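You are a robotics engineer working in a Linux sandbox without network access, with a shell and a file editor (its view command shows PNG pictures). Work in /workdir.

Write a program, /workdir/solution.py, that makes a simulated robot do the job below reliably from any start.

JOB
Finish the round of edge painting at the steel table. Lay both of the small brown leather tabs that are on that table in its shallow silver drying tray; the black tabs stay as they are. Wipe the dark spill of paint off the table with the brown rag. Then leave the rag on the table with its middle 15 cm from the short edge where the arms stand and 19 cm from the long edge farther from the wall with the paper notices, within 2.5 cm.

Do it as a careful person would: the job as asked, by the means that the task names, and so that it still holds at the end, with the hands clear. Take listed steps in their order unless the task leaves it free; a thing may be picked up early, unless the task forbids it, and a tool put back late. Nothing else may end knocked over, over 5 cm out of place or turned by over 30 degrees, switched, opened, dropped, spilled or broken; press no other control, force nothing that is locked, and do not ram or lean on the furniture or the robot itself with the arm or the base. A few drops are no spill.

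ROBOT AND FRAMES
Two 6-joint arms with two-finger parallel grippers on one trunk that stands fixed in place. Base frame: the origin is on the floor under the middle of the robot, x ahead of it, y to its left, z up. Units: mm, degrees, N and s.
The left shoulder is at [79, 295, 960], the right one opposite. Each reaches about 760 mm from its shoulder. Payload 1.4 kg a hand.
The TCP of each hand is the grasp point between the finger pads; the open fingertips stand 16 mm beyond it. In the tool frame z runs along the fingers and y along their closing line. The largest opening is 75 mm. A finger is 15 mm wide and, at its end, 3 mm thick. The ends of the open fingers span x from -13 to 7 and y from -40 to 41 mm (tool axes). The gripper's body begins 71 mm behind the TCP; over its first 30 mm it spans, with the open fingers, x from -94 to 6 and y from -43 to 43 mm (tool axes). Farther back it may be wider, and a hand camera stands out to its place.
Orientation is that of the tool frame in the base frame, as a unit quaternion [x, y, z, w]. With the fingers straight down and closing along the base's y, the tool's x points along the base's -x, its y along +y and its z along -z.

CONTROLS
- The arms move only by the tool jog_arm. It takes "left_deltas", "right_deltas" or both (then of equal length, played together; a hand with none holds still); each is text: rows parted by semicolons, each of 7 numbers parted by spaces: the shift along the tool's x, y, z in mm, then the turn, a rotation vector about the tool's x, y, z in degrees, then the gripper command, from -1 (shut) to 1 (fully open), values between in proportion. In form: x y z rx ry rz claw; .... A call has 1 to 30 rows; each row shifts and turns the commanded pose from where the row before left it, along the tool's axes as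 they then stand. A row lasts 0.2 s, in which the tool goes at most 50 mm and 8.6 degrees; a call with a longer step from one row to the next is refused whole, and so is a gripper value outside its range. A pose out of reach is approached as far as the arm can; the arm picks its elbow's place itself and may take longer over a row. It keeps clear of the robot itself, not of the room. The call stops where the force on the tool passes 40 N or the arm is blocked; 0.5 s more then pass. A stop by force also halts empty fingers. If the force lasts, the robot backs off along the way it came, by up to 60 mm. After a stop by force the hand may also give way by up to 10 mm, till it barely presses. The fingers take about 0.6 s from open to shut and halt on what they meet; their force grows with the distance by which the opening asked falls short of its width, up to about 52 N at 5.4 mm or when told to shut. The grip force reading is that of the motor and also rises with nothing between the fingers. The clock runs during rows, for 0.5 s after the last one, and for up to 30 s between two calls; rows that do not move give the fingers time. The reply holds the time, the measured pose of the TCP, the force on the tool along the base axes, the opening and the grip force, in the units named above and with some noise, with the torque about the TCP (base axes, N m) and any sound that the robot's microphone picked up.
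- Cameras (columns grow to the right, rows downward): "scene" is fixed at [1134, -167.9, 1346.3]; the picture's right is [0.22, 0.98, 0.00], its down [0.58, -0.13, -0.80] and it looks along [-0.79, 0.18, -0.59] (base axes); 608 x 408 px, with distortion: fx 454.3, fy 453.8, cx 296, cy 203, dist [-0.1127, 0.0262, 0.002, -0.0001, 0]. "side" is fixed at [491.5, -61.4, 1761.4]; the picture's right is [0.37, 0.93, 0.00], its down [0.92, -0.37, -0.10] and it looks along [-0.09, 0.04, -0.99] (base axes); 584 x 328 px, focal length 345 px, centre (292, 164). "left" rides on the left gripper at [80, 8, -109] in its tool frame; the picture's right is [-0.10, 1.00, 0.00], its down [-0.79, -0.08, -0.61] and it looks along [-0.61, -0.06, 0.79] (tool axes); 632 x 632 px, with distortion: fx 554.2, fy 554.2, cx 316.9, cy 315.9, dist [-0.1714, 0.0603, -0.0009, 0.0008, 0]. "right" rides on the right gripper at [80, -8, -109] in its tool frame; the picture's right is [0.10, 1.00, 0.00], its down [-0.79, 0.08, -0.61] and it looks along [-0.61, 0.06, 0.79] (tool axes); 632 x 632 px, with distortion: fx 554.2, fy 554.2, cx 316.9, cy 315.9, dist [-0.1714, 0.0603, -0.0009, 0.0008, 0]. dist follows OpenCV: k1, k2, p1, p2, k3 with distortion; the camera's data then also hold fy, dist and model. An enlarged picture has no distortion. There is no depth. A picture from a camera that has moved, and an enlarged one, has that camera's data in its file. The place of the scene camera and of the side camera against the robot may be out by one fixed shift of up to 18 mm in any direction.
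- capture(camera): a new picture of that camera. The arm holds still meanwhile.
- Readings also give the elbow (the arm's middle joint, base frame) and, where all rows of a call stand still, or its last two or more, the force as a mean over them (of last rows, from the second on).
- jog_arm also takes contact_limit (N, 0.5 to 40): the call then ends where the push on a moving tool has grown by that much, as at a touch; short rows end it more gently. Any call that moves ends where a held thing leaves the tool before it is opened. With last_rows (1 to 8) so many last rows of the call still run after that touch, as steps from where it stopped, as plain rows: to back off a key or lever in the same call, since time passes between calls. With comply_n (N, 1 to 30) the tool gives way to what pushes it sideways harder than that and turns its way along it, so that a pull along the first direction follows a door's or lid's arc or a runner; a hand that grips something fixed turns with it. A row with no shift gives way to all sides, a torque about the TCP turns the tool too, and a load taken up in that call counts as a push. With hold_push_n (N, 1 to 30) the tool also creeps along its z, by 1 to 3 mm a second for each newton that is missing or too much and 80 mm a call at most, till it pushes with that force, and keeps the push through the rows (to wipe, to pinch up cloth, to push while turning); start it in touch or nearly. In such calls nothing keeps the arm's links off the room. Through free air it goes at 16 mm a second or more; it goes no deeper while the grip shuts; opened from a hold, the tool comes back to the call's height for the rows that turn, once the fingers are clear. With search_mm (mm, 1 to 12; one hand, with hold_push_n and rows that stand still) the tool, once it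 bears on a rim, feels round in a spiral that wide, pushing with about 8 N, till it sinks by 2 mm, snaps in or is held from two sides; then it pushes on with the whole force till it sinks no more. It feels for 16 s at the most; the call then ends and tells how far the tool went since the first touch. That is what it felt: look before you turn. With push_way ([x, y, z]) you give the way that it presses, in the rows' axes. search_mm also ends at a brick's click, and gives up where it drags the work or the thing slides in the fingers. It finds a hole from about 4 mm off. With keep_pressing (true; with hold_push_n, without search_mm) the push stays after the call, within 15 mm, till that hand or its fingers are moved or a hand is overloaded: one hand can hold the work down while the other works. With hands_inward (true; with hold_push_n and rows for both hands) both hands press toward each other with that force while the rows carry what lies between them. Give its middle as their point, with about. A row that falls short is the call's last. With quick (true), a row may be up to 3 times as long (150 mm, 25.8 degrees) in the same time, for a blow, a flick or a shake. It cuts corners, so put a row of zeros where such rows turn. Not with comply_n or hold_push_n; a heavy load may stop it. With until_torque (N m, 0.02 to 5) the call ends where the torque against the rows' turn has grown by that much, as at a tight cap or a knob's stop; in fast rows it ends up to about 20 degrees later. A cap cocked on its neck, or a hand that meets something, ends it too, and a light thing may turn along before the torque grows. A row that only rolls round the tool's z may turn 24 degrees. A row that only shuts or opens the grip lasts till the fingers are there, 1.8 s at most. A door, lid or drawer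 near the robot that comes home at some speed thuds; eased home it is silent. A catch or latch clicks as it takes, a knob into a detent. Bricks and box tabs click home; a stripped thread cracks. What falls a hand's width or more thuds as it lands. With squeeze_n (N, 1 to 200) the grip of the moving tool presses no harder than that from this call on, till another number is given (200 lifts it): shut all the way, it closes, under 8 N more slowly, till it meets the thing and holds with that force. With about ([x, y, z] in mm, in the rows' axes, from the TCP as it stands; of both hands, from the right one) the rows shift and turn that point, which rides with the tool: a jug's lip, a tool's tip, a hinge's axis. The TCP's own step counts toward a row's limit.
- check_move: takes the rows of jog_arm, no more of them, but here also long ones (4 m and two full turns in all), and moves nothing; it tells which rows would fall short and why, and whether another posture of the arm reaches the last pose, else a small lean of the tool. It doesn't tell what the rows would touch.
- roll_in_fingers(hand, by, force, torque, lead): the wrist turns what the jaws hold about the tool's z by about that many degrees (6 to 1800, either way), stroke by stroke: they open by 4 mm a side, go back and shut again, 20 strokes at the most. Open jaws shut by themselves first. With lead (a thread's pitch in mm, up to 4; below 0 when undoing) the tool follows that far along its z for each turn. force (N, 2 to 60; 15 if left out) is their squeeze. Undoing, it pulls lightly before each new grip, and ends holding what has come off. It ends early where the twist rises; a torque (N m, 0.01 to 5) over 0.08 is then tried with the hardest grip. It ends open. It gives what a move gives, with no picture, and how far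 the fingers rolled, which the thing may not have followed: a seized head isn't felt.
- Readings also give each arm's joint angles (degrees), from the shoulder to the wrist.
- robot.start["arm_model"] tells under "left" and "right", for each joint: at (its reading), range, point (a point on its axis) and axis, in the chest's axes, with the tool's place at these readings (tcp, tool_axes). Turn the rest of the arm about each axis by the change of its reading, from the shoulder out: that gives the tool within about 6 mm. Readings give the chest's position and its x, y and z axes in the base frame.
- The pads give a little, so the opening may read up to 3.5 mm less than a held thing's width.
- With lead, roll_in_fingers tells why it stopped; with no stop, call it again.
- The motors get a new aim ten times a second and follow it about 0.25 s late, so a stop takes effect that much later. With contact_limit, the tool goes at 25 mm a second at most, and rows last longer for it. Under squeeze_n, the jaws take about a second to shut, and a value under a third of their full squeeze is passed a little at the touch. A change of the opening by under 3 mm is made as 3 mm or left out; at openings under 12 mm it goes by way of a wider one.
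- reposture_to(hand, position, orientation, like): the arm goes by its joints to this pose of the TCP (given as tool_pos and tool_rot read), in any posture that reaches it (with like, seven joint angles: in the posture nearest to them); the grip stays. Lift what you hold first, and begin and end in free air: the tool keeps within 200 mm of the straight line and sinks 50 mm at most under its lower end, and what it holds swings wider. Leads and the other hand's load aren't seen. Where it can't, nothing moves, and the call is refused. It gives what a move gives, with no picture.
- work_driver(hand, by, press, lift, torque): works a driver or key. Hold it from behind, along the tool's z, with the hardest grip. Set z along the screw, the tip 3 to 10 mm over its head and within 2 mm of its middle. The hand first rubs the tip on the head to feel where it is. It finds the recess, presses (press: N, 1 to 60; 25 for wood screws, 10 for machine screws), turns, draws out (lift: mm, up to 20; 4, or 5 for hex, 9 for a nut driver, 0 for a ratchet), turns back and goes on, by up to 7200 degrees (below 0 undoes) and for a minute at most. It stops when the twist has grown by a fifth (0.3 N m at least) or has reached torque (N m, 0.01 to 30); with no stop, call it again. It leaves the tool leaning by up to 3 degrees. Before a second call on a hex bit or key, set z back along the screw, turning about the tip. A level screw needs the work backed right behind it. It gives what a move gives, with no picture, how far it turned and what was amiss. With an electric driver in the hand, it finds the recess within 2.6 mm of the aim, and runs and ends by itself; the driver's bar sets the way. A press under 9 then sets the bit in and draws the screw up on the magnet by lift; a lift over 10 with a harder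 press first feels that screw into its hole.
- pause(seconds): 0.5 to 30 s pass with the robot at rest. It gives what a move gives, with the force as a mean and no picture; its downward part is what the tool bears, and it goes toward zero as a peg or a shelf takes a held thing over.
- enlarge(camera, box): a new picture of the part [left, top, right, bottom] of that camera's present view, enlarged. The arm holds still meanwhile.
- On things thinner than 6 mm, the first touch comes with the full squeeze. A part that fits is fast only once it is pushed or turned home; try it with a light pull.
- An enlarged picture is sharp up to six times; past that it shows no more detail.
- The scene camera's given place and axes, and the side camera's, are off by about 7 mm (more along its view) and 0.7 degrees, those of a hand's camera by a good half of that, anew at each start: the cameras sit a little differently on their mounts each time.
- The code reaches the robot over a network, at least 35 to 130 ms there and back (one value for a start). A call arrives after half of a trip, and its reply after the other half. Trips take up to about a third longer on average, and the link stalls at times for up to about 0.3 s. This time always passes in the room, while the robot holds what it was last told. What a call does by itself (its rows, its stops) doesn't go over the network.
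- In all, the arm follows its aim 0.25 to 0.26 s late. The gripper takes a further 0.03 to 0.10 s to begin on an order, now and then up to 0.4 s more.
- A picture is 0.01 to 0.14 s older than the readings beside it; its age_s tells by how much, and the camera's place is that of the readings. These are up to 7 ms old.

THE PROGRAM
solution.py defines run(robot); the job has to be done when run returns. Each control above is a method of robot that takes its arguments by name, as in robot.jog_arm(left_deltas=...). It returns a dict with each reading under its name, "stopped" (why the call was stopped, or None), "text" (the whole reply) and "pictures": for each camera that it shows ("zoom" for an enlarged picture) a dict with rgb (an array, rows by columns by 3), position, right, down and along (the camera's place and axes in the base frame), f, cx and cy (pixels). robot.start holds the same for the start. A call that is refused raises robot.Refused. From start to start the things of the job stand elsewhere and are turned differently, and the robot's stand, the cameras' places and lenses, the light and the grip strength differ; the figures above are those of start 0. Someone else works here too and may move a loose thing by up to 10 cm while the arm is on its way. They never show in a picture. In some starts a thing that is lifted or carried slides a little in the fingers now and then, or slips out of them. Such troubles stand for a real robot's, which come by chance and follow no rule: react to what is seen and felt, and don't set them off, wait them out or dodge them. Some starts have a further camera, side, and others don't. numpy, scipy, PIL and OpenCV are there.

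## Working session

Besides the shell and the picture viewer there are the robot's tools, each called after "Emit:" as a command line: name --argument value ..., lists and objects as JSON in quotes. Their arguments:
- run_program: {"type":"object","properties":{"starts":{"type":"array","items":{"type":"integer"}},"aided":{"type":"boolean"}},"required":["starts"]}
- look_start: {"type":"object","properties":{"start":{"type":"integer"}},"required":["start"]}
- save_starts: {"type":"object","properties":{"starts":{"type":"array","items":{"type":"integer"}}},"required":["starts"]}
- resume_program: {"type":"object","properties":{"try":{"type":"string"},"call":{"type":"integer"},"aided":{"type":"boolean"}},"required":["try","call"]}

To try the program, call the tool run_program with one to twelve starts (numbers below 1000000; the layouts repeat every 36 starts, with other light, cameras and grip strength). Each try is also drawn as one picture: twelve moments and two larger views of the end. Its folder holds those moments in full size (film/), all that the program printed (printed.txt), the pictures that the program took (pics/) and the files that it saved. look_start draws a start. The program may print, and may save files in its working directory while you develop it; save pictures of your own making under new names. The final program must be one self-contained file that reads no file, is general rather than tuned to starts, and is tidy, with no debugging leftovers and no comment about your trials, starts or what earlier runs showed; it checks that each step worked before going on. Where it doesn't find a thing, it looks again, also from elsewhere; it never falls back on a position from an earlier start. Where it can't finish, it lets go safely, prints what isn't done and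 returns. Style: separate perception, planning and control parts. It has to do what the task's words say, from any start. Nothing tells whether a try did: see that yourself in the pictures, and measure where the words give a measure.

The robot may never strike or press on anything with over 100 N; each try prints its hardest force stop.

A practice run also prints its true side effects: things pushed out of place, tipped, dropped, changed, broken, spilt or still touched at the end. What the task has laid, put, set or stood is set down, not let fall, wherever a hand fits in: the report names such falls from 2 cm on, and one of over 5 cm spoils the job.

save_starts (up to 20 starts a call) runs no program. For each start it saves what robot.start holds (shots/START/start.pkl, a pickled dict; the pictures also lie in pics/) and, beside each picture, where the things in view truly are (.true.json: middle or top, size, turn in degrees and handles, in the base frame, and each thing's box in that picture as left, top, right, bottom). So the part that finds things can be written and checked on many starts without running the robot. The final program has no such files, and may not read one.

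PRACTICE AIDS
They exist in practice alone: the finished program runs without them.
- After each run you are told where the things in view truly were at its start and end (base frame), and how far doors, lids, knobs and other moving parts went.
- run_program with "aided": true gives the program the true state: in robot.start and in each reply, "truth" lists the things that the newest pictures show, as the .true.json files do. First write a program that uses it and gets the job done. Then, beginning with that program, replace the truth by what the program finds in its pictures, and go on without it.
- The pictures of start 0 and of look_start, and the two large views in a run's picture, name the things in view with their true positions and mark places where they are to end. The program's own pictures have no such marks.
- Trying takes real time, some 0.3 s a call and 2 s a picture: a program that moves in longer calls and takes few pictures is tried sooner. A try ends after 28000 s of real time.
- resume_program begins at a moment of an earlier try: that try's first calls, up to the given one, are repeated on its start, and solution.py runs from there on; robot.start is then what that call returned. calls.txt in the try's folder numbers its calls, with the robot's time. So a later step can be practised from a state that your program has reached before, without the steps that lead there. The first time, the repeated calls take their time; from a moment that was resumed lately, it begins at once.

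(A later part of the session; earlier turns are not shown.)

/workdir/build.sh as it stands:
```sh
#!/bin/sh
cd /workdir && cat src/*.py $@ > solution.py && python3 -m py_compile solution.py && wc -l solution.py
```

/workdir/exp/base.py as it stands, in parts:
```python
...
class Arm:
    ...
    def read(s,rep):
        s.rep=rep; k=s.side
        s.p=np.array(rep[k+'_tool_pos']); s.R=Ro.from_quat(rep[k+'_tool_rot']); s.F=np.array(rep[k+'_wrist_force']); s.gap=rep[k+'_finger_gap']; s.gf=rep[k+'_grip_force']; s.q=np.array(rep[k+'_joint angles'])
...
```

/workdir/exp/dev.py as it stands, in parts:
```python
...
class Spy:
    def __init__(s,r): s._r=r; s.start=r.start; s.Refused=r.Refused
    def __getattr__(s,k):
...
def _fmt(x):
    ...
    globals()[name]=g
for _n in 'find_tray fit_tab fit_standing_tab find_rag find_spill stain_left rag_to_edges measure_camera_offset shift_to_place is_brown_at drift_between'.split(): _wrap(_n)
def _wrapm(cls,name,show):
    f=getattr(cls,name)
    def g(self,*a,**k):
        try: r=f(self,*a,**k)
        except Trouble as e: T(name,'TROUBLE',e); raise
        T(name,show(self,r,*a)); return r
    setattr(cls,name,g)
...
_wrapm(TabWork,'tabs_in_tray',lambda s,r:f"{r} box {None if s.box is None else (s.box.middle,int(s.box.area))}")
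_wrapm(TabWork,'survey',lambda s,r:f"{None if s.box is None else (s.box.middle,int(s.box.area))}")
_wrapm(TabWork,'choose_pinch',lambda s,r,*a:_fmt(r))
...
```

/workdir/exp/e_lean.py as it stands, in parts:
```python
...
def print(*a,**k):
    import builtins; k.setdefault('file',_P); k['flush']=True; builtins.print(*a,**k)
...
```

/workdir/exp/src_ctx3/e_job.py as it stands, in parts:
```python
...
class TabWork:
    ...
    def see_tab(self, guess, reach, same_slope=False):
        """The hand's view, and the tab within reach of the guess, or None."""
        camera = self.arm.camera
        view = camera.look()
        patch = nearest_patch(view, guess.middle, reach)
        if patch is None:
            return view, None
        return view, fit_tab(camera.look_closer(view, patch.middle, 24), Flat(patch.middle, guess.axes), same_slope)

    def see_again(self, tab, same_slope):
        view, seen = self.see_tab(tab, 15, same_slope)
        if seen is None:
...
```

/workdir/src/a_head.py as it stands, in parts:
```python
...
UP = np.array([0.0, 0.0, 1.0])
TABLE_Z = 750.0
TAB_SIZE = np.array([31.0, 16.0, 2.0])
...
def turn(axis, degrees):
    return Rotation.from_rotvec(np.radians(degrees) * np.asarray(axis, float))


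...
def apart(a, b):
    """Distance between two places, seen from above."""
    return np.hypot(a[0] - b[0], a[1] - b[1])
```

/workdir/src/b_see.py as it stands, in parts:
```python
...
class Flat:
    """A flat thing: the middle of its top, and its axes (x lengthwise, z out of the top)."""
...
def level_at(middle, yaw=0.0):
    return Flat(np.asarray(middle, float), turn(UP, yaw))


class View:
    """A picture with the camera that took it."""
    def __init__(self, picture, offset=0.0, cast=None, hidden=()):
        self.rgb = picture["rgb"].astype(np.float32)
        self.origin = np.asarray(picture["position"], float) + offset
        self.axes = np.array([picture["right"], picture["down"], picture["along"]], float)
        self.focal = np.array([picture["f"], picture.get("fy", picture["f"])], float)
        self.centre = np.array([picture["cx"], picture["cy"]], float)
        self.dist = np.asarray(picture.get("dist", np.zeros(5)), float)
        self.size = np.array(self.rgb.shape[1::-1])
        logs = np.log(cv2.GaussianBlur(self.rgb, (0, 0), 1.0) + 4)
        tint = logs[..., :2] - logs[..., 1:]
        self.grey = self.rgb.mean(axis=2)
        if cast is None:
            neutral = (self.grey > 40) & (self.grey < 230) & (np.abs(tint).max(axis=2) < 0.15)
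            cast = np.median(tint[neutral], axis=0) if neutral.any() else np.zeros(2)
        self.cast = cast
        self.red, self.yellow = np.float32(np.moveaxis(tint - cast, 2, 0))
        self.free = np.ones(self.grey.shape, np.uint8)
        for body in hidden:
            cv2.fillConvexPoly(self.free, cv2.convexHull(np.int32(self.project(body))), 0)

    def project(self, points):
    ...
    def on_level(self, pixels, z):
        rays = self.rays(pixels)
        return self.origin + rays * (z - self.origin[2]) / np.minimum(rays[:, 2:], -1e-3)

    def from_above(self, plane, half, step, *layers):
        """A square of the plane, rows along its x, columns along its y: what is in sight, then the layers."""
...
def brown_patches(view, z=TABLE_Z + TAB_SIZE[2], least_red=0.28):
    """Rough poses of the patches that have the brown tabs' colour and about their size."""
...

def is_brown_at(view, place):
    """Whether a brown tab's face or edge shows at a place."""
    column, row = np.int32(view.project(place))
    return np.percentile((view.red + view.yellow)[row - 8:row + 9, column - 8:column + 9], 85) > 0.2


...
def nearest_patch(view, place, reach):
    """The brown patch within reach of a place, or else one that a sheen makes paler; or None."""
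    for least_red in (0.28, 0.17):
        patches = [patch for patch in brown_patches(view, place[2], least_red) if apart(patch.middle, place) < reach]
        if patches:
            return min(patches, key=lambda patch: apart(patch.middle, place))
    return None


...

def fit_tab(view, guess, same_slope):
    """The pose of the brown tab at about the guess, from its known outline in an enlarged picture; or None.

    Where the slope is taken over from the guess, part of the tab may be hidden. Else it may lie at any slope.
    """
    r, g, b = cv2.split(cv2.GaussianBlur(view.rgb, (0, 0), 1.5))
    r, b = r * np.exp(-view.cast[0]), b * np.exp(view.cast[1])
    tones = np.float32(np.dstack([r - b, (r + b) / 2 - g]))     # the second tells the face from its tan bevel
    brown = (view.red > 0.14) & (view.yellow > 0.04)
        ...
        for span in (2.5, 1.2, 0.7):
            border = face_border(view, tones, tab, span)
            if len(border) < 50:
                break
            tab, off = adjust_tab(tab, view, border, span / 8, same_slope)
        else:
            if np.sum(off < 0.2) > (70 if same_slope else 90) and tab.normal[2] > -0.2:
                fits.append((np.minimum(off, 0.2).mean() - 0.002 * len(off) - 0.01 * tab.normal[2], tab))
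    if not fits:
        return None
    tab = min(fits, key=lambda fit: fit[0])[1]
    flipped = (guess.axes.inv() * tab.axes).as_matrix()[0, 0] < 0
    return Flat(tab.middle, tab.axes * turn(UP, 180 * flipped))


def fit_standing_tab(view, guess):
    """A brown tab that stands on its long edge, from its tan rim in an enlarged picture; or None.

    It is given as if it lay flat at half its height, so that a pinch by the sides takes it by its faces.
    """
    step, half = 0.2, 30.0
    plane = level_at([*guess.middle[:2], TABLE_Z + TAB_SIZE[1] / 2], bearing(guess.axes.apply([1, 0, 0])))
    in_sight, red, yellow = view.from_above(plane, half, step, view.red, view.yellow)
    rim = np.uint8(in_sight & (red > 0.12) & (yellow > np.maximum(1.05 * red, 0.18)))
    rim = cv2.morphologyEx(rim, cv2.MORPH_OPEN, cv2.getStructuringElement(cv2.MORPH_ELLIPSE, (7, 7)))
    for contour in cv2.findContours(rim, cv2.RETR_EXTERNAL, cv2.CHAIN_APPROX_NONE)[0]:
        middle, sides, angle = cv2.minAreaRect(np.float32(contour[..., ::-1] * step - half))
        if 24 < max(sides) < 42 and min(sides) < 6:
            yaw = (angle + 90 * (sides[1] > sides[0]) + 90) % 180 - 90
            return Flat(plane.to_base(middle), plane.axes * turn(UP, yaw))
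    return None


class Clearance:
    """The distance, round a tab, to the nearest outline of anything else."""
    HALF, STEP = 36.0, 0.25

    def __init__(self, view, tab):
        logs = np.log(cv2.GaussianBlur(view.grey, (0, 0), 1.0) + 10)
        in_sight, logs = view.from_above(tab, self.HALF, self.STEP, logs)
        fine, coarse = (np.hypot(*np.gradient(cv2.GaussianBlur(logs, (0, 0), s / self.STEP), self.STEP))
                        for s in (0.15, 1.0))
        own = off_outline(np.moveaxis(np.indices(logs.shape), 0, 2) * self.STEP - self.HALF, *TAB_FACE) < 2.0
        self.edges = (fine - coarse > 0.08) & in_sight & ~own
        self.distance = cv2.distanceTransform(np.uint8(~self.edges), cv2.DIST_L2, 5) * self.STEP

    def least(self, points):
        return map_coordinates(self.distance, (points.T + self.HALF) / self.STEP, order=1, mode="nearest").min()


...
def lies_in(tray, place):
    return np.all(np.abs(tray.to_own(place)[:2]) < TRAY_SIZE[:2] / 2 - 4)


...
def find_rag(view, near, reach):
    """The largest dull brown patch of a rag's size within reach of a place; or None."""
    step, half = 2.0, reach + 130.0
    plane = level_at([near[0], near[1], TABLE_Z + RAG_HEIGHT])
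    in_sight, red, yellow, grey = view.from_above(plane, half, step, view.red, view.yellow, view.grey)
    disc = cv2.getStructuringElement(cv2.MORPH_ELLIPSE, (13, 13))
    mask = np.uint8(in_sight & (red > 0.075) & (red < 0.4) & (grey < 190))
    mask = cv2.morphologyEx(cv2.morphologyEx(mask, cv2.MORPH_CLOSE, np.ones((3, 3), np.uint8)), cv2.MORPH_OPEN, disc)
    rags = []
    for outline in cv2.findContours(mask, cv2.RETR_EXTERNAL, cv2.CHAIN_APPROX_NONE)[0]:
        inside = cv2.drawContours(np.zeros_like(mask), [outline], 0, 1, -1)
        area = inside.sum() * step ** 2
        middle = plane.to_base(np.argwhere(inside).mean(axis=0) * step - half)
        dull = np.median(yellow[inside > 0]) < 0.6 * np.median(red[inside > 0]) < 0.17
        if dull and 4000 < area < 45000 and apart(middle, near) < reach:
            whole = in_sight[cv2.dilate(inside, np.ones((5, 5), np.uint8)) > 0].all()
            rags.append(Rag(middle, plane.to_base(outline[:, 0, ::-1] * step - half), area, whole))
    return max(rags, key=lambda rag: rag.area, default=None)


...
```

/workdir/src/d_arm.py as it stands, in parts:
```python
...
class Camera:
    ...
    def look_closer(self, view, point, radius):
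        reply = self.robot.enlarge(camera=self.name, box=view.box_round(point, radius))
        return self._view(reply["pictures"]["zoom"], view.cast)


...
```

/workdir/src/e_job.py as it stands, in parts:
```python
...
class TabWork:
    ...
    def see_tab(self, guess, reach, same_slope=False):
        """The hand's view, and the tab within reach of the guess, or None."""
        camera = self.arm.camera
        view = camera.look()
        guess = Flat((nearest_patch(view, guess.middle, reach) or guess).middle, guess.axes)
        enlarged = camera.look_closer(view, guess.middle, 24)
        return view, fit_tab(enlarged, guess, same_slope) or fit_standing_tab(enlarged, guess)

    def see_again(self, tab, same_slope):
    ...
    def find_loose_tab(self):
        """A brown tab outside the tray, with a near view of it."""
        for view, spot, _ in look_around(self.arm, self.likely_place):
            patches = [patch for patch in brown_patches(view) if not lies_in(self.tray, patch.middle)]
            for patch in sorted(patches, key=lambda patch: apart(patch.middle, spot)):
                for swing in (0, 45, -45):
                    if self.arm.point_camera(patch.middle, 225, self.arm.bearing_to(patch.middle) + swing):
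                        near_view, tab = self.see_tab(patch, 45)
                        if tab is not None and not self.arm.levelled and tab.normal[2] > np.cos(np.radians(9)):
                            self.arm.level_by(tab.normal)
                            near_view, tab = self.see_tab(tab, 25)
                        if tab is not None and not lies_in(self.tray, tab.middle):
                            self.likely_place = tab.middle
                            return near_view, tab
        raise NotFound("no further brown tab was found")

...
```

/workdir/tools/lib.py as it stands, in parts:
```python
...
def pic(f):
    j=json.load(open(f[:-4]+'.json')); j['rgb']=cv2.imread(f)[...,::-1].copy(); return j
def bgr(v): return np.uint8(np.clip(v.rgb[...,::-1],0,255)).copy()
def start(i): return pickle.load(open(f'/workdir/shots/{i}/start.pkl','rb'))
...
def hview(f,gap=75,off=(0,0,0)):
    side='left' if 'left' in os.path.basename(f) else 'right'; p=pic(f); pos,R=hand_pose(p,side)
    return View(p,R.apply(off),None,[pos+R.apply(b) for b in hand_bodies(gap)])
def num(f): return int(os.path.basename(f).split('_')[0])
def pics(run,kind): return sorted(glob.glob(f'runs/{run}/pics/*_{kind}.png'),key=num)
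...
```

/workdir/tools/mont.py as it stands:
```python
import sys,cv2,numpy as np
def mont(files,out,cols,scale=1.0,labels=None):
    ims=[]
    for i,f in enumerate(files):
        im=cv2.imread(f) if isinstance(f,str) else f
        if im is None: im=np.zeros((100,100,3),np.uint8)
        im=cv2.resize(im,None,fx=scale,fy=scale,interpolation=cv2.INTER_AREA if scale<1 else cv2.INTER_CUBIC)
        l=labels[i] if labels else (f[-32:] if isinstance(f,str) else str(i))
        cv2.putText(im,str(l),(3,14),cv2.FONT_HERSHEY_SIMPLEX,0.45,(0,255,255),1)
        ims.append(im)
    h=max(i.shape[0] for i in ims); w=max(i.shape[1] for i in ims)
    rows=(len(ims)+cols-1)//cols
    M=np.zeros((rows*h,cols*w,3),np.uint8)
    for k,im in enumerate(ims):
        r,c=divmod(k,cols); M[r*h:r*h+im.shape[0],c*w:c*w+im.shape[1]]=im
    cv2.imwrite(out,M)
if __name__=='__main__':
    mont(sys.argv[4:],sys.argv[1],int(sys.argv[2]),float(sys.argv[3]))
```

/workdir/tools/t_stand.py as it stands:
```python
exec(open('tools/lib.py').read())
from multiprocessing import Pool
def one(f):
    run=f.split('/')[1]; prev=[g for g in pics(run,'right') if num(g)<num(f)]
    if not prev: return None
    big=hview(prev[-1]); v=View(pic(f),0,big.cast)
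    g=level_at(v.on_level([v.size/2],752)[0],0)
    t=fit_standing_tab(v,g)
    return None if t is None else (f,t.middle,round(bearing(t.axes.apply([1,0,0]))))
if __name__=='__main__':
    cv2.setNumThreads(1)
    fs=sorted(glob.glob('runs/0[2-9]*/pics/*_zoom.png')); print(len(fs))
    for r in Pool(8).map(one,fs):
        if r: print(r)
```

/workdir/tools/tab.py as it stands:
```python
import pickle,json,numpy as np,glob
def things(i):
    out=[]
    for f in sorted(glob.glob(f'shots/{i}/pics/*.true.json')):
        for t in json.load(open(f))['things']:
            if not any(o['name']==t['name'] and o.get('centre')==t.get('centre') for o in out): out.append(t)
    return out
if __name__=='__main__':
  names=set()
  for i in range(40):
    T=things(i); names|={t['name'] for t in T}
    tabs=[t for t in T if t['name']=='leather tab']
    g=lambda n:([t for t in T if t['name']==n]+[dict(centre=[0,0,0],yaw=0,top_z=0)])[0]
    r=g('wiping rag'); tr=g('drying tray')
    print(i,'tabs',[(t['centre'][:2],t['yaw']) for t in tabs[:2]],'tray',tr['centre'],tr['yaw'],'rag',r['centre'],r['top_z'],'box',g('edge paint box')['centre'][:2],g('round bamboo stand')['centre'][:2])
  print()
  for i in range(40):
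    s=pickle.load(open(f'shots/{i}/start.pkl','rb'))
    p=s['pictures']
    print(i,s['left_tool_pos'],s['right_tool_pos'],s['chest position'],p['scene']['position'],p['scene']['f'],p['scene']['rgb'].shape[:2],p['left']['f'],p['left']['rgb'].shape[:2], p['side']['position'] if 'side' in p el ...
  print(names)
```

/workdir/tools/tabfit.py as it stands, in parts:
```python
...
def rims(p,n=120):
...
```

View /workdir/view/a.png

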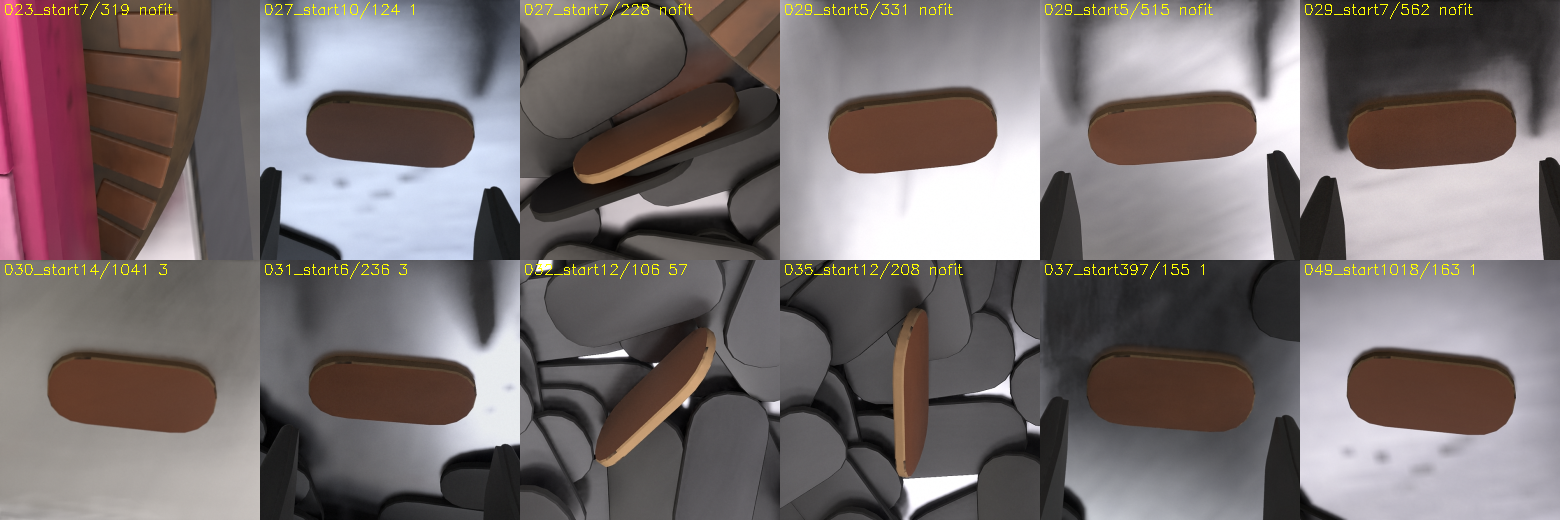

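```bash
cd /workdir; python3 - <<'EOF'
exec(open('tools/lib.py').read())
fs='023_start7/319 027_start10/124 027_start7/228 027_start7/240 030_start14/1041 030_start14/1733 031_start6/236 032_start12/106 035_start12/208 035_start12/217 037_start397/155 049_start1018/163 049_start1018/176 051_start1021/231 051_start1021/244'.split()
for k in fs:
    run,n=k.split('/'); f=f'runs/{run}/pics/{n}_zoom.png'
    prev=[g for g in pics(run,'right') if num(g)<num(f)]
    big=hview(prev[-1]); v=View(pic(f),0,big.cast)
    g=level_at(v.on_level([v.size/2],752)[0],0); t=fit_standing_tab(v,g)
    ins,red,yel,grey=v.from_above(t,14,0.2,v.red,v.yellow,v.grey)
    m=ins&(red>0.12)&(yel>np.maximum(1.05*red,.18)); m[:,:55]=0; m[:,86:]=0
    print(k,np.round([np.median(a[m]) for a in(red,yel,grey)],2), np.percentile(big.grey,95).round())
EOF
```

```text
023_start7/319 [ 0.17  0.22 67.38] 213.0
027_start10/124 [ 0.24  0.36 39.23] 241.0
027_start7/228 [  0.21   0.32 134.66] 229.0
027_start7/240 [  0.21   0.31 127.28] 201.0
030_start14/1041 [ 0.23  0.29 47.02] 217.0
030_start14/1733 [ 0.23  0.28 45.04] 193.0
031_start6/236 [ 0.23  0.3  44.63] 250.0
032_start12/106 [  0.21   0.31 156.17] 206.0
035_start12/208 [  0.22   0.32 120.36] 208.0
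035_start12/217 [  0.21   0.31 140.28] 193.0
037_start397/155 [ 0.24  0.34 45.31] 213.0
049_start1018/163 [ 0.24  0.37 39.95] 251.0
049_start1018/176 [ 0.24  0.37 43.72] 255.0
051_start1021/231 [  0.22   0.32 119.74] 246.0
051_start1021/244 [  0.21   0.31 149.07] 221.0
```

```bash
cd /workdir; python3 - <<'EOF'
def sub(f,a,b):
    s=open(f).read(); assert s.count(a)==1,(f,a); open(f,'w').write(s.replace(a,b))
sub('src/b_see.py','''    in_sight, red, yellow = view.from_above(plane, half, step, view.red, view.yellow)
    rim = np.uint8(in_sight & (red > 0.12) & (yellow > np.maximum(1.05 * red, 0.18)))
''','''    in_sight, red, yellow, grey = view.from_above(plane, half, step, view.red, view.yellow, view.grey)
    rim = np.uint8(in_sight & (grey > 75) & (red > 0.12) & (yellow > np.maximum(1.05 * red, 0.2)))
''')
sub('src/b_see.py','from its tan rim in','from its lit tan rim in')
EOF
python3 tools/t_stand.py | awk -F/ '{print $2}' | sort | uniq -c; sed -n 205,220p runs/051_start1021/calls.txt; ./build.sh exp/dev.py;  awk 'length>120{print FILENAME": "FNR}' src/*.py
```

```text
      1 
     13 027_start7
     13 032_start12
      3 035_start12
      6 051_start1021
205 188.5 s capture
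206 188.7 s enlarge
207 188.9 s check_move
208 191.0 s jog_arm
209 191.1 s capture
210 192.2 s pause
211 192.3 s capture
212 192.4 s enlarge
213 192.6 s check_move
214 196.0 s jog_arm
215 196.0 s capture
216 197.1 s pause
217 197.2 s capture
218 197.3 s enlarge
219 197.9 s check_move
220 200.0 s jog_arm
1356 solution.py
```

Emit:
resume_program --try "051_start1021" --call 190

```text
start 1021: the program ran to its end; ended at 571 s after 593 calls; force stops 0; side effects: none; picture: runs/052_start1021/film.png
truly, at the start (base frame, mm): leather tab middle [342.0, -135.0, 751.0], turned -90.0 degrees; drying tray middle [550.0, -295.0, 758.0], turned 0.0 degrees; leather tab middle [372.0, -65.0, 751.0], turned -90.0 degrees; wiping rag middle [386.0, 93.0, 760.0], its own corners [[307.0, 137.0, 759.0], [312.0, 41.0, 762.0], [460.0, 20.0, 757.0], [452.0, 113.0, 760.0]], 39% lying open; steel table top [880.0, 30.0, 750.0], turned -90.0 degrees; pink paint box flap middle [314.0, -202.0, 807.0], turned to -0.0 degrees (shut 0.0, open 115.0); leather tab middle [449.0, 26.0, 751.0], turned -45.0 degrees; leather tab middle [290.0, -118.0, 751.0], turned -58.0 degrees; leather tab middle [274.0, -43.0, 751.0], turned -88.0 degrees; leather tab middle [296.0, -36.0, 751.0], turned -66.0 degrees; leather tab middle [320.0, -47.0, 751.0], turned -68.0 degrees; leather tab middle [389.0, -23.0, 751.0], turned -40.0 degrees; edge paint box middle [310.0, -244.0, 788.0], turned -95.0 degrees; leather tab middle [432.0, -20.0, 754.0], turned 33.0 degrees; leather tab middle [420.0, -25.0, 752.0], turned 75.0 degrees; leather tab middle [469.0, -8.0, 758.0], turned 1.0 degrees
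truly, at the end (base frame, mm): leather tab middle [344.0, -134.0, 758.0], turned -92.0 degrees; drying tray middle [550.0, -295.0, 758.0], turned 0.0 degrees; leather tab middle [505.0, -287.0, 753.0], turned -178.0 degrees; wiping rag middle [405.0, 218.0, 760.0], its own corners [[331.0, 265.0, 759.0], [331.0, 164.0, 760.0], [476.0, 146.0, 762.0], [471.0, 238.0, 759.0]], 40% lying open; steel table top [880.0, 30.0, 750.0], turned -90.0 degrees; pink box roller middle [308.0, -274.0, 794.0], turned to 0.0 degrees (shut 0.0, open 360.0); edge paint box middle [310.0, -244.0, 788.0], turned -95.0 degrees; pink paint box flap middle [314.0, -202.0, 807.0], turned to -0.0 degrees (shut 0.0, open 115.0); round bamboo stand middle [324.0, -249.0, 759.0], turned -90.0 degrees; leather tab middle [393.0, -188.0, 755.0], turned -30.0 degrees; leather tab middle [410.0, -194.0, 761.0], turned 11.0 degrees; leather tab middle [420.0, -203.0, 753.0], turned 18.0 degrees; leather tab middle [434.0, -214.0, 753.0], turned -29.0 degrees; leather tab middle [372.0, -171.0, 753.0], turned -53.0 degrees; leather tab middle [423.0, -196.0, 759.0], turned -12.0 degrees; leather tab middle [418.0, -185.0, 757.0], turned -88.0 degrees
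truly, parts that move: pink paint box flap turns from 0 (shut) to 115 (open) degrees: -0 at the start, -0 to -0 on the way, -0 at the end; pink box roller turns from 0 (shut) to 360 (open) degrees: 0 at the start, 0 to 0 on the way, 0 at the end
Tabs: no further brown tab was found.
Tabs: no further brown tab was found.
Tabs: no further brown tab was found.
Not done: not both brown tabs are in the tray.
t 570.5 calls 593
```

```bash
cd /workdir; grep -v drift_between runs/052_start1021/trace.txt | sed -n 1,50p | cut -c1-150; ls runs/052_start1021/pics | grep png | tr '\n' ' ' | cut -c1-1500
```

```text
[  0    0.0] let_go None left tip [250.6 418.8 951.3] lag [0. 0. 0.] gap 75.0 lean 0
[  2  179.2] let_go None right tip [ 329.9 -138.   838.6] lag [-1.6  0.5 -0.5] gap 74.9 lean 6
[  6  181.9] travel True right tip [455.6 -39.1 931.5] lag [-1.3  2.  11.6] gap 74.9 lean 13
[  9  183.2] find_tray -> None
[ 13  185.4] travel True right tip [455.5 -39.2 931.2] lag [-1.3  1.9 11.3] gap 74.9 lean 13
[ 16  186.5] find_tray -> None
[ 18  189.0] travel True right tip [352.8 -23.9 934.1] lag [1.  2.4 2.2] gap 74.9 lean 1
[ 21  190.2] find_tray -> None
[ 24  193.2] travel True right tip [ 463.2 -159.7  934.8] lag [-2.6 -0.9  7.9] gap 74.9 lean 7
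[ 27  194.4] find_tray -> None
[ 33  198.0] travel True right tip [439.2  66.7 913.6] lag [-1.8  2.  13.1] gap 74.9 lean 25
[ 36  199.2] find_tray -> None
[ 43  202.3] travel True right tip [547.  -53.8 899.5] lag [-1.6  1.8 11.3] gap 74.9 lean 31
[ 46  203.5] find_tray -> None
[ 48  206.8] travel True right tip [ 345.  -154.7  933.5] lag [-0.3  2.6  1.6] gap 74.9 lean 0
[ 51  207.9] find_tray -> None
[ 55  211.3] travel True right tip [332.3  80.6 930.8] lag [-3.3  1.6 10.9] gap 74.9 lean 13
[ 58  212.5] find_tray -> None
[ 64  216.6] travel True right tip [ 550.3 -167.2  907.8] lag [-4.1  0.9  7.4] gap 74.9 lean 24
[ 67  217.8] find_tray -> None
[ 70  220.8] travel True right tip [ 462.6 -279.1  927.6] lag [0.1 3.3 0.7] gap 74.9 lean 6
[ 73  222.0] find_tray -> Flat([ 548.2 -296.5  766. ] yaw -3 tilt [0. 0.])
[ 76  224.1] travel True right tip [ 462.7 -293.7  927.1] lag [-2.  3.  2.] gap 74.9 lean 6
[ 79  225.3] find_tray -> Flat([ 547.1 -297.5  766. ] yaw -3 tilt [0. 0.])
[ 79  225.3] tabs_in_tray [array([-38.2,   7.7, -14. ])] box None
[ 81  227.4] travel True right tip [ 504.5 -295.   828.7] lag [ 2.2  2.5 12.6] gap 52.9 lean 19
[ 86  229.8] measure_camera_offset -> [-5.  -1.5  0.2]
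[ 89  234.0] travel True right tip [350.3 -25.2 942.2] lag [-1.6  1.1 10.3] gap 74.9 lean 1
[ 94  236.5] travel True right tip [350.3 -25.1 942.2] lag [-1.6  1.2 10.3] gap 74.9 lean 1
[ 99  239.6] travel True right tip [ 344.5 -154.8  933.4] lag [-0.8  2.6  1.5] gap 74.9 lean 0
[106  243.4] travel True right tip [333.1  80.7 929. ] lag [-2.5  1.7  9.1] gap 74.9 lean 13
[113  246.8] travel True right tip [456.4 -36.8 930.7] lag [-0.5  4.3 10.8] gap 74.9 lean 13
[119  250.0] travel True right tip [ 467.5 -156.4  927.4] lag [1.9 2.4 0.5] gap 74.9 lean 6
[128  253.9] travel True right tip [438.1  65.6 912.2] lag [-2.8  1.  11.7] gap 74.9 lean 25
[133  258.4] travel True right tip [ 343.5 -277.2  933.6] lag [2.1 5.  1.7] gap 74.9 lean 1
[143  263.8] travel True right tip [319.7 173.5 899.6] lag [-0.2  2.4 11.3] gap 74.9 lean 31
[153  268.4] travel True right tip [548.1 -53.4 899.3] lag [-0.7  2.1 11. ] gap 74.9 lean 31
[159  272.1] travel True right tip [ 459.3 -281.8  926.4] lag [-3.1  0.5 -0.5] gap 74.9 lean 6
[168  275.7] travel True right tip [ 551.  -165.2  910.3] lag [-3.4  2.8  9.8] gap 74.9 lean 25
[176  278.9] travel True right tip [ 566.5 -279.7  921.1] lag [-0.7  3.3 10. ] gap 74.9 lean 19
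[181  282.8] travel True right tip [ 344.5 -405.   930.6] lag [ 0.8  1.2 -1.3] gap 74.9 lean 1
[187  286.0] travel True right tip [ 461.6 -404.4  931.8] lag [-2.8  0.9  4.9] gap 74.9 lean 7
[195  289.2] travel True right tip [ 568.2 -399.6  917.8] lag [-0.7  2.   6.7] gap 74.9 lean 19
[198  290.4] let_go None right tip [ 568.2 -399.6  917.9] lag [-0.7  2.   6.8] gap 74.9 lean 19
[201  292.6] travel True right tip [ 461.5 -296.1  926.4] lag [-2.1  1.5  1.3] gap 74.9 lean 6
[204  293.9] find_tray -> Flat([ 552.1 -296.5  766. ] yaw 0 tilt [0. 0.])
[204  293.9] tabs_in_tray [array([-37.7,   8.5, -14. ])] box None
[206  297.1] travel True right tip [351.1 -24.9 941.3] lag [-0.8  1.3  9.4] gap 74.9 lean 1
[211  299.7] travel True right tip [351.2 -24.8 941.3] lag [-0.7  1.4  9.4] gap 74.9 lean 1
[216  302.8] travel True right tip [ 344.3 -153.1  934.8] lag [-0.9  4.2  2.9] gap 74.9 lean 0
225_right.png 227_right.png 232_right.png 234_right.png 237_right.png 239_right.png 244_right.png 246_right.png 253_right.png 255_right.png 263_right.png 266_right.png 269_right.png 271_right.png 276_right.png 278_right.png 286_right.png 288_right.png 292_right.png 294_right.png 298_right.png 300_right.png 303_right.png 306_right.png 308_right.png 312_right.png 314_right.png 317_right.png 319_right.png 322_right.png 325_right.png 330_right.png 332_right.png 337_right.png 339_right.png 343_right.png 345_right.png 353_right.png 355_right.png 358_right.png 360_right.png 368_right.png 370_right.png 379_right.png 381_right.png 385_right.png 387_right.png 394_right.png 396_right.png 402_right.png 404_right.png 408_right.png 410_right.png 414_right.png 416_right.png 422_right.png 424_right.png 428_right.png 430_right.png 433_right.png 436_right.png 439_right.png 441_right.png 444_right.png 446_right.png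 451_right.png 453_right.png 458_right.png 460_right.png 464_right.png 467_right.png 474_right.png 476_right.png 479_right.png 481_right.png 489_right.png 491_right.png 500_right.png 502_right.png 506_right.png 508_right.png 515_right.png 517_right.png 523_right.png 525_right.png 528_right.png 530_right.png 535_right.png 537_right.png 543_right.png 545_right.png 549_right.png 551_right.png 554_right.png 556_right.png 559_right.png 561_right.png 564_right.png 566_right.png 572_right.png 574_right.png 579_right.png 581_right.png 585_right.png 587_right.png 594_right.png 596_right.png 59
```

```bash
cd /workdir; python3 - <<'EOF'
exec(open('tools/lib.py').read())
ims=[]
T=np.array([344,-130,758.])
for R,lo,hi in(('052_start1021',312,428),('051_start1021',224,362)):
  fs=[f for f in pics(R,'right') if lo<=num(f)<=hi][1::2]
  for f in fs:
    v=hview(f); c=v.project(T)
    if not(20<c[0]<612 and 20<c[1]<612) or not v.free[int(c[1]),int(c[0])]: continue
    x,y=np.int32(np.clip(c,45,586)); im=cv2.resize(bgr(v)[y-45:y+45,x-45:x+45],(180,180),interpolation=cv2.INTER_CUBIC)
    ps=[p for p in brown_patches(v) if apart(p.middle,T)<25]; ps2=[p for p in brown_patches(v,least_red=0.17) if apart(p.middle,T)<25]
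    cv2.putText(im,f'{R[:3]} {num(f)} {len(ps)} {len(ps2)}',(3,14),0,0.5,(0,0,255),1); ims.append(im)
while len(ims)%8: ims.append(ims[0]*0)
cv2.imwrite('view/a.png',np.vstack([np.hstack(ims[i:i+8]) for i in range(0,len(ims),8)]))
EOF
```

```text
(no output)
```

View /workdir/view/a.png

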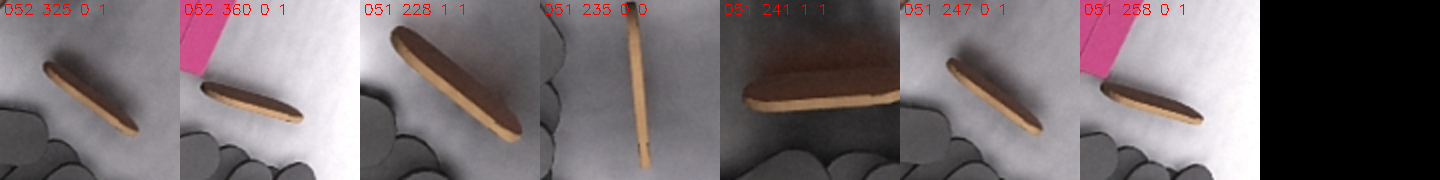

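```bash
cd /workdir; python3 - <<'EOF'
import re
def sub(f,a,b):
    s=open(f).read(); assert s.count(a)==1,(f,a); open(f,'w').write(s.replace(a,b))
s=open('src/b_see.py').read()
i=s.index('def fit_standing_tab'); j=s.index('class Clearance:')
s=s[:i]+'''def fit_standing_tab(view, guess):
    """A brown tab that stands on its long edge, from its lit tan rim in an enlarged picture; or None.

    It is given as if it lay flat at half its height, so that a pinch by the sides takes it by its faces.
    """
    rim = np.uint8((view.grey > 75) & (view.red > 0.12) & (view.yellow > np.maximum(1.05 * view.red, 0.2)))
    rim = cv2.morphologyEx(rim, cv2.MORPH_OPEN, cv2.getStructuringElement(cv2.MORPH_ELLIPSE, (15, 15)))
    return next((turned_like(guess, tab) for tab in strips(view, rim, 6)), None)


'''+s[j:]
open('src/b_see.py','w').write(s)
sub('src/b_see.py','''    if not fits:
        return None
    tab = min(fits, key=lambda fit: fit[0])[1]
    flipped = (guess.axes.inv() * tab.axes).as_matrix()[0, 0] < 0
    return Flat(tab.middle, tab.axes * turn(UP, 180 * flipped))
''','''    return turned_like(guess, min(fits, key=lambda fit: fit[0])[1]) if fits else None
''')
sub('src/b_see.py','''def fit_tab(view''','''def turned_like(guess, tab):
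    """The same tab, with its lengthwise axis pointing the way that of the guess does."""
    flipped = (guess.axes.inv() * tab.axes).as_matrix()[0, 0] < 0
    return Flat(tab.middle, tab.axes * turn(UP, 180 * flipped))


def fit_tab(view''')
sub('src/b_see.py','''def is_brown_at(''','''def strips(view, mask, widest):
    """Poses of the narrow patches of a mask that are as long as a tab, at half the height of one on its edge."""
    z = TABLE_Z + TAB_SIZE[1] / 2
    for outline in cv2.findContours(np.uint8(mask), cv2.RETR_EXTERNAL, cv2.CHAIN_APPROX_NONE)[0]:
        if len(outline) > 30:
            middle, sides, angle = cv2.minAreaRect(np.float32(view.on_level(outline, z)[:, :2]))
            if 24 < max(sides) < 42 and min(sides) < widest:
                yield level_at([*middle, z], angle + 90 * (sides[1] > sides[0]))


def narrow_patches(view):
    """Rough poses of the brown or tan patches that may be a tab on its edge."""
    return strips(view, (view.red > 0.12) & (view.yellow > 0.12), 13)


def is_brown_at(''')
EOF
python3 tools/t_stand.py | awk -F/ '{print $2}' | sort | uniq -c
cat > tools/t_narrow.py <<'EOF'
exec(open('tools/lib.py').read())
from multiprocessing import Pool
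def one(f):
    p=pic(f)
    if p['position'][2]<1000: return None
    v=hview(f); b=list(brown_patches(v))
    out=[]
    for t in narrow_patches(v):
        if all(apart(t.middle,q.middle)>12 for q in b):
            x,y=np.int32(np.clip(v.project(t.middle),50,581)); im=bgr(v)[y-50:y+50,x-50:x+50].copy(); cv2.putText(im,f.split('/')[1].replace('_start',' ')+' '+str(num(f)),(1,9),0,0.33,(0,255,255),1); out.append(im)
    return out
if __name__=='__main__':
    cv2.setNumThreads(1)
    fs=sorted(f for p in('036','037','049','051','052') for f in glob.glob(f'runs/{p}*/pics/*_right.png') if num(f)>0)
    r=[x for x in Pool(8).map(one,fs) if x is not None]; ims=sum(r,[]); print(len(r),len(ims))
    ims=ims[::len(ims)//96+1]
    while len(ims)%16: ims.append(ims[0]*0)
    cv2.imwrite('view/a.png',np.vstack([np.hstack(ims[i:i+16]) for i in range(0,len(ims),16)]))
EOF
python3 tools/t_narrow.py
```

```text
      1 
     13 027_start7
     13 032_start12
      3 035_start12
      6 051_start1021
910 1029
```

View /workdir/view/a.png

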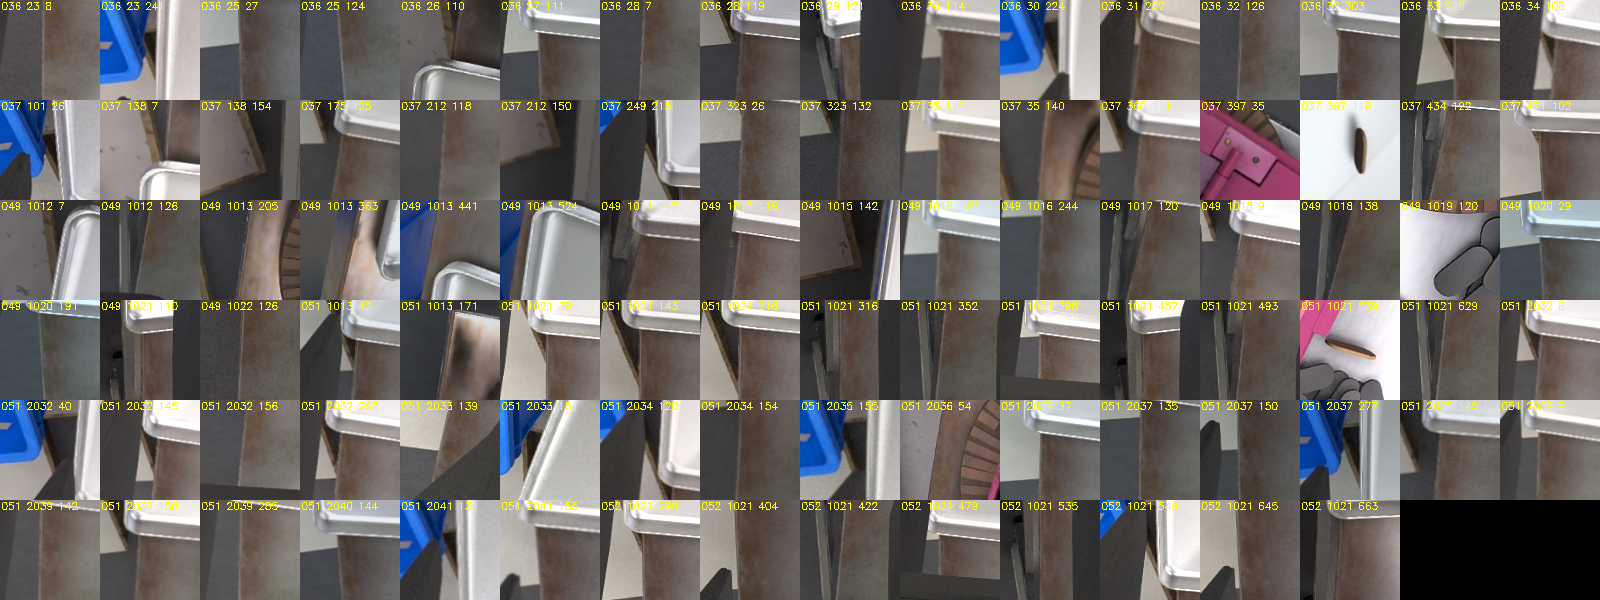

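```bash
cd /workdir; python3 - <<'EOF'
s=open('src/b_see.py').read()
i=s.index('def fit_standing_tab'); j=s.index('class Clearance:'); s=s[:i]+s[j:]
i=s.index('def strips('); j=s.index('def is_brown_at(')
s=s[:i]+'''def standing_tabs(view):
    """The brown tabs that stand on a long edge, told by their lit tan rims.

    Each is given as if it lay flat at half its height, so that a pinch by the sides takes it by its faces.
    """
    z = TABLE_Z + TAB_SIZE[1] / 2
    rim = np.uint8((view.grey > 75) & (view.red > 0.12) & (view.yellow > np.maximum(1.05 * view.red, 0.2)))
    width = max(int(view.focal[0] / (view.origin[2] - z)), 1)
    rim = cv2.morphologyEx(rim, cv2.MORPH_OPEN, cv2.getStructuringElement(cv2.MORPH_ELLIPSE, (width, width)))
    for outline in cv2.findContours(rim, cv2.RETR_EXTERNAL, cv2.CHAIN_APPROX_NONE)[0]:
        if len(outline) > 30:
            middle, sides, angle = cv2.minAreaRect(np.float32(view.on_level(outline, z)[:, :2]))
            if 22 < max(sides) < 42 and min(sides) < 6:
                yield level_at([*middle, z], angle + 90 * (sides[1] > sides[0]))


'''+s[j:]
open('src/b_see.py','w').write(s)
EOF
sed -i 's/narrow_patches/standing_tabs/' tools/t_narrow.py; sed -i 's/t=fit_standing_tab(v,g)/t=next(standing_tabs(v),None)/' tools/t_stand.py
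python3 tools/t_stand.py | awk -F/ '{print $2}' | sort | uniq -c; python3 tools/t_narrow.py
python3 - <<'EOF'
exec(open('/workdir/tools/lib.py').read())
T=np.array([344,-130,758.])
for R,lo,hi in(('052_start1021',312,428),('051_start1021',224,362)):
  fs=[f for f in pics(R,'right') if lo<=num(f)<=hi]
  for f in fs:
    v=hview(f); c=v.project(T)
    if not(20<c[0]<612 and 20<c[1]<612) or not v.free[int(c[1]),int(c[0])]: continue
    print(f,[p.middle for p in standing_tabs(v)])
EOF
```

```text
      1 
      1 021_start1
      1 023_start1
      3 027_start1
      2 027_start10
      2 027_start12
     14 027_start7
      2 030_start10
      2 030_start12
     13 032_start12
      3 035_start12
      6 051_start1021
910 217
runs/052_start1021/pics/322_right.png [array([ 347.1, -127. ,  758. ])]
runs/052_start1021/pics/325_right.png [array([ 347.09, -126.45,  758.  ])]
runs/052_start1021/pics/358_right.png [array([ 349.22, -134.35,  758.  ]), array([ 325.48, -352.69,  758.  ])]
runs/052_start1021/pics/360_right.png [array([ 325.46, -352.73,  758.  ])]
runs/051_start1021/pics/225_right.png [array([ 347.33, -126.44,  758.  ])]
runs/051_start1021/pics/228_right.png [array([ 344.23, -128.76,  758.  ])]
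runs/051_start1021/pics/230_right.png [array([ 344.17, -129.14,  758.  ])]
runs/051_start1021/pics/235_right.png [array([ 342.56, -129.06,  758.  ])]
runs/051_start1021/pics/237_right.png [array([ 342.46, -129.04,  758.  ])]
runs/051_start1021/pics/241_right.png [array([ 346.68, -126.45,  758.  ])]
runs/051_start1021/pics/243_right.png [array([ 346.71, -126.56,  758.  ])]
runs/051_start1021/pics/247_right.png [array([ 346.07, -127.61,  758.  ])]
runs/051_start1021/pics/250_right.png [array([ 346.05, -127.54,  758.  ])]
runs/051_start1021/pics/258_right.png []
runs/051_start1021/pics/260_right.png [array([ 330.86, -354.33,  758.  ])]
```

View /workdir/view/a.png

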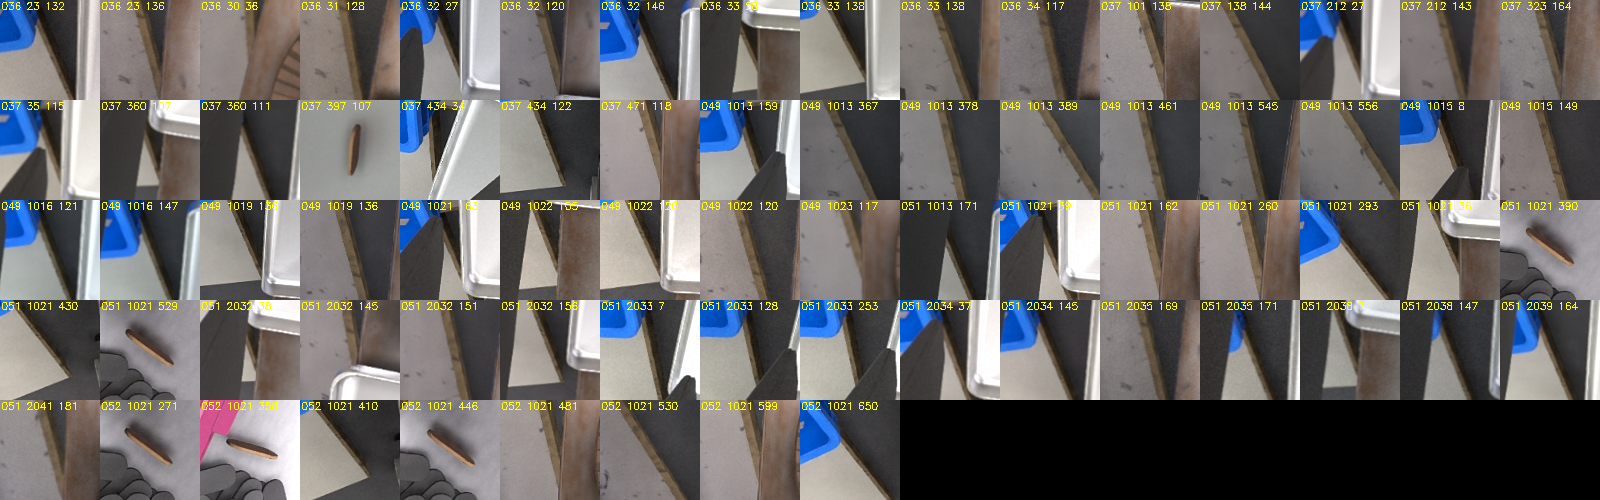

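```bash
cd /workdir; cat > /tmp/st.py <<'EOF'
exec(open('tools/lib.py').read())
from multiprocessing import Pool
def one(f):
    p=pic(f)
    if p['position'][2]<940: return []
    v=hview(f); out=[]
    for t in standing_tabs(v):
        ins,red,yel,grey=v.from_above(t,14,0.25,v.red,v.yellow,v.grey)
        m=ins&(grey>75)&(red>0.12)&(yel>np.maximum(1.05*red,.2)); m[:,:44]=0; m[:,69:]=0
        if not m.any(): continue
        true=('1021' in f and f[5:8] in('051','052') and apart(t.middle,[344,-130])<12) or ('037_start397' in f and t.middle[1]>-300 and t.middle[0]>500)
        out.append((true,*[np.median(a[m]) for a in(red,yel,grey)],f))
    return out
if __name__=='__main__':
    cv2.setNumThreads(1)
    fs=sorted(f for p in('036','037','049','051','052') for f in glob.glob(f'runs/{p}*/pics/*_right.png') if num(f)>0)
    r=sum(Pool(8).map(one,fs),[])
    for t in(True,False):
        A=np.array([x[1:4] for x in r if x[0]==t]); print(t,len(A)); print(np.percentile(A,[0,10,50,90,97,100],axis=0))
    for x in r:
        if not x[0] and x[3]>95: print(np.round(x[1:4],2),x[4])
EOF
python3 /tmp/st.py
```

```text
True 41
[[  0.19   0.22 118.28]
 [  0.19   0.24 123.46]
 [  0.2    0.25 132.86]
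 [  0.21   0.28 147.35]
 [  0.21   0.28 158.53]
 [  0.21   0.28 165.89]]
False 199
[[  0.13   0.21  77.37]
 [  0.13   0.22  79.64]
 [  0.14   0.23  85.59]
 [  0.14   0.24  95.5 ]
 [  0.14   0.24 103.86]
 [  0.15   0.25 110.15]]
[ 0.15  0.23 96.2 ] runs/036_start25/pics/151_right.png
[ 0.15  0.24 97.82] runs/037_start101/pics/138_right.png
[ 0.13  0.23 95.4 ] runs/037_start138/pics/122_right.png
[  0.14   0.23 102.81] runs/037_start434/pics/034_right.png
[  0.14   0.23 105.43] runs/037_start471/pics/118_right.png
[ 0.15  0.23 95.93] runs/049_start1023/pics/117_right.png
[ 0.14  0.23 97.74] runs/051_start1021/pics/159_right.png
[  0.14   0.23 104.17] runs/051_start1021/pics/162_right.png
[  0.14   0.22 104.21] runs/051_start1021/pics/260_right.png
[  0.14   0.22 110.15] runs/051_start1021/pics/398_right.png
[ 0.14  0.22 97.03] runs/051_start1021/pics/400_right.png
[  0.14   0.23 105.11] runs/051_start1021/pics/539_right.png
[ 0.13  0.22 97.54] runs/051_start2032/pics/145_right.png
[ 0.13  0.24 96.54] runs/051_start2033/pics/007_right.png
[ 0.13  0.24 99.1 ] runs/051_start2033/pics/132_right.png
[ 0.13  0.24 95.27] runs/051_start2033/pics/253_right.png
[  0.14   0.23 103.84] runs/052_start1021/pics/358_right.png
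[  0.14   0.23 100.26] runs/052_start1021/pics/360_right.png
[ 0.14  0.23 97.42] runs/052_start1021/pics/479_right.png
[  0.14   0.23 100.81] runs/052_start1021/pics/481_right.png
[  0.14   0.23 105.57] runs/052_start1021/pics/599_right.png
[ 0.14  0.23 98.51] runs/052_start1021/pics/601_right.png
```

```bash
cd /workdir; python3 - <<'EOF'
def sub(f,a,b):
    s=open(f).read(); assert s.count(a)==1,(f,a); open(f,'w').write(s.replace(a,b))
sub('src/b_see.py','(view.grey > 75) & (view.red > 0.12) & (view.yellow > np.maximum(1.05 * view.red, 0.2))','(view.grey > 85) & (view.red > 0.155) & (view.yellow > np.maximum(1.05 * view.red, 0.19))')
sub('src/b_see.py','''    """The brown patch within reach of a place, or else one that a sheen makes paler; or None."""
    for least_red in (0.28, 0.17):
        patches = [patch for patch in brown_patches(view, place[2], least_red) if apart(patch.middle, place) < reach]
        if patches:
            return min(patches, key=lambda patch: apart(patch.middle, place))
    return None
''','''    """The brown patch within reach of a place, else a tab's rim, else a patch that a sheen makes paler; or None."""
    for kind in (brown_patches(view, place[2]), standing_tabs(view), brown_patches(view, place[2], least_red=0.17)):
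        patches = [patch for patch in kind if apart(patch.middle, place) < reach]
        if patches:
            return min(patches, key=lambda patch: apart(patch.middle, place))
    return None
''')
sub('src/e_job.py','''        guess = Flat((nearest_patch(view, guess.middle, reach) or guess).middle, guess.axes)
        enlarged = camera.look_closer(view, guess.middle, 24)
        return view, fit_tab(enlarged, guess, same_slope) or fit_standing_tab(enlarged, guess)
''','''        patch = nearest_patch(view, guess.middle, reach)
        if patch is None:
            return view, None
        enlarged = camera.look_closer(view, patch.middle, 24)
        tab = fit_tab(enlarged, Flat(patch.middle, guess.axes), same_slope) or next(standing_tabs(enlarged), None)
        return view, tab and turned_like(guess, tab)
''')
sub('src/b_see.py','return turned_like(guess, min(fits, key=lambda fit: fit[0])[1]) if fits else None','return min(fits, key=lambda fit: fit[0])[1] if fits else None')
sub('src/e_job.py','''            patches = [patch for patch in brown_patches(view) if not lies_in(self.tray, patch.middle)]
''','''            patches = [*brown_patches(view), *standing_tabs(view)]
            patches = [patch for patch in patches if not lies_in(self.tray, patch.middle)]
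''')
sub('exp/dev.py','fit_standing_tab ','')
s=open('exp/dev.py').read().replace("_wrapm(TabWork,'survey'","_wrapm(TabWork,'see_tab',lambda s,r,*a:_fmt(r[1]))\n_wrapm(TabWork,'survey'").replace('find_tray fit_tab ','find_tray ')
open('exp/dev.py','w').write(s)
s=open('tools/grips.py').read(); open('tools/grips.py','w').write(s)
EOF
python3 tools/t_stand.py | awk -F/ '{print $2}' | sort | uniq -c; python3 /tmp/st.py; awk 'length>120{print FILENAME": "FNR}' src/*.py; cat exp/e_thin.py
```

```text
      1 
      1 021_start1
      1 023_start1
      3 027_start1
      1 027_start10
      1 027_start5
     21 027_start7
      1 030_start10
     13 032_start12
      3 035_start12
      6 051_start1021
True 48
[[  0.19   0.21 118.47]
 [  0.19   0.22 123.49]
 [  0.2    0.25 135.31]
 [  0.21   0.28 160.77]
 [  0.21   0.28 166.14]
 [  0.21   0.28 172.09]]
False 1
[[  0.16   0.2  106.09]
 [  0.16   0.2  106.09]
 [  0.16   0.2  106.09]
 [  0.16   0.2  106.09]
 [  0.16   0.2  106.09]
 [  0.16   0.2  106.09]]
[  0.16   0.2  106.09] runs/049_start1013/pics/495_right.png


def run(robot):
    robot = Spy(robot)
    if "arm_model" not in robot.start:
        robot.start = {**robot.start, "arm_model": {"right": {"point": [[79, -295, 0]]}}}
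    arm = Arm(robot, "right")
    arm.aim_gap = 0
    print("gap", arm.gap, "holding", arm.holding)
    arm.let_go()
    print("gap", arm.gap)
    arm.point_camera(np.array([565.0, -245, 766]), 310)
    arm.camera.look()
    print(open("trace.txt").read())
```

```bash
cd /workdir; python3 - <<'EOF'
s=open('exp/dev.py').read().replace("s.start=r.start;","s.start=r.start if 'scene' in r.start['pictures'] else {**r.start,'pictures':{'scene':0,'side':0}};")
open('exp/dev.py','w').write(s)
EOF
./build.sh exp/dev.py
```

```text
1361 solution.py
```

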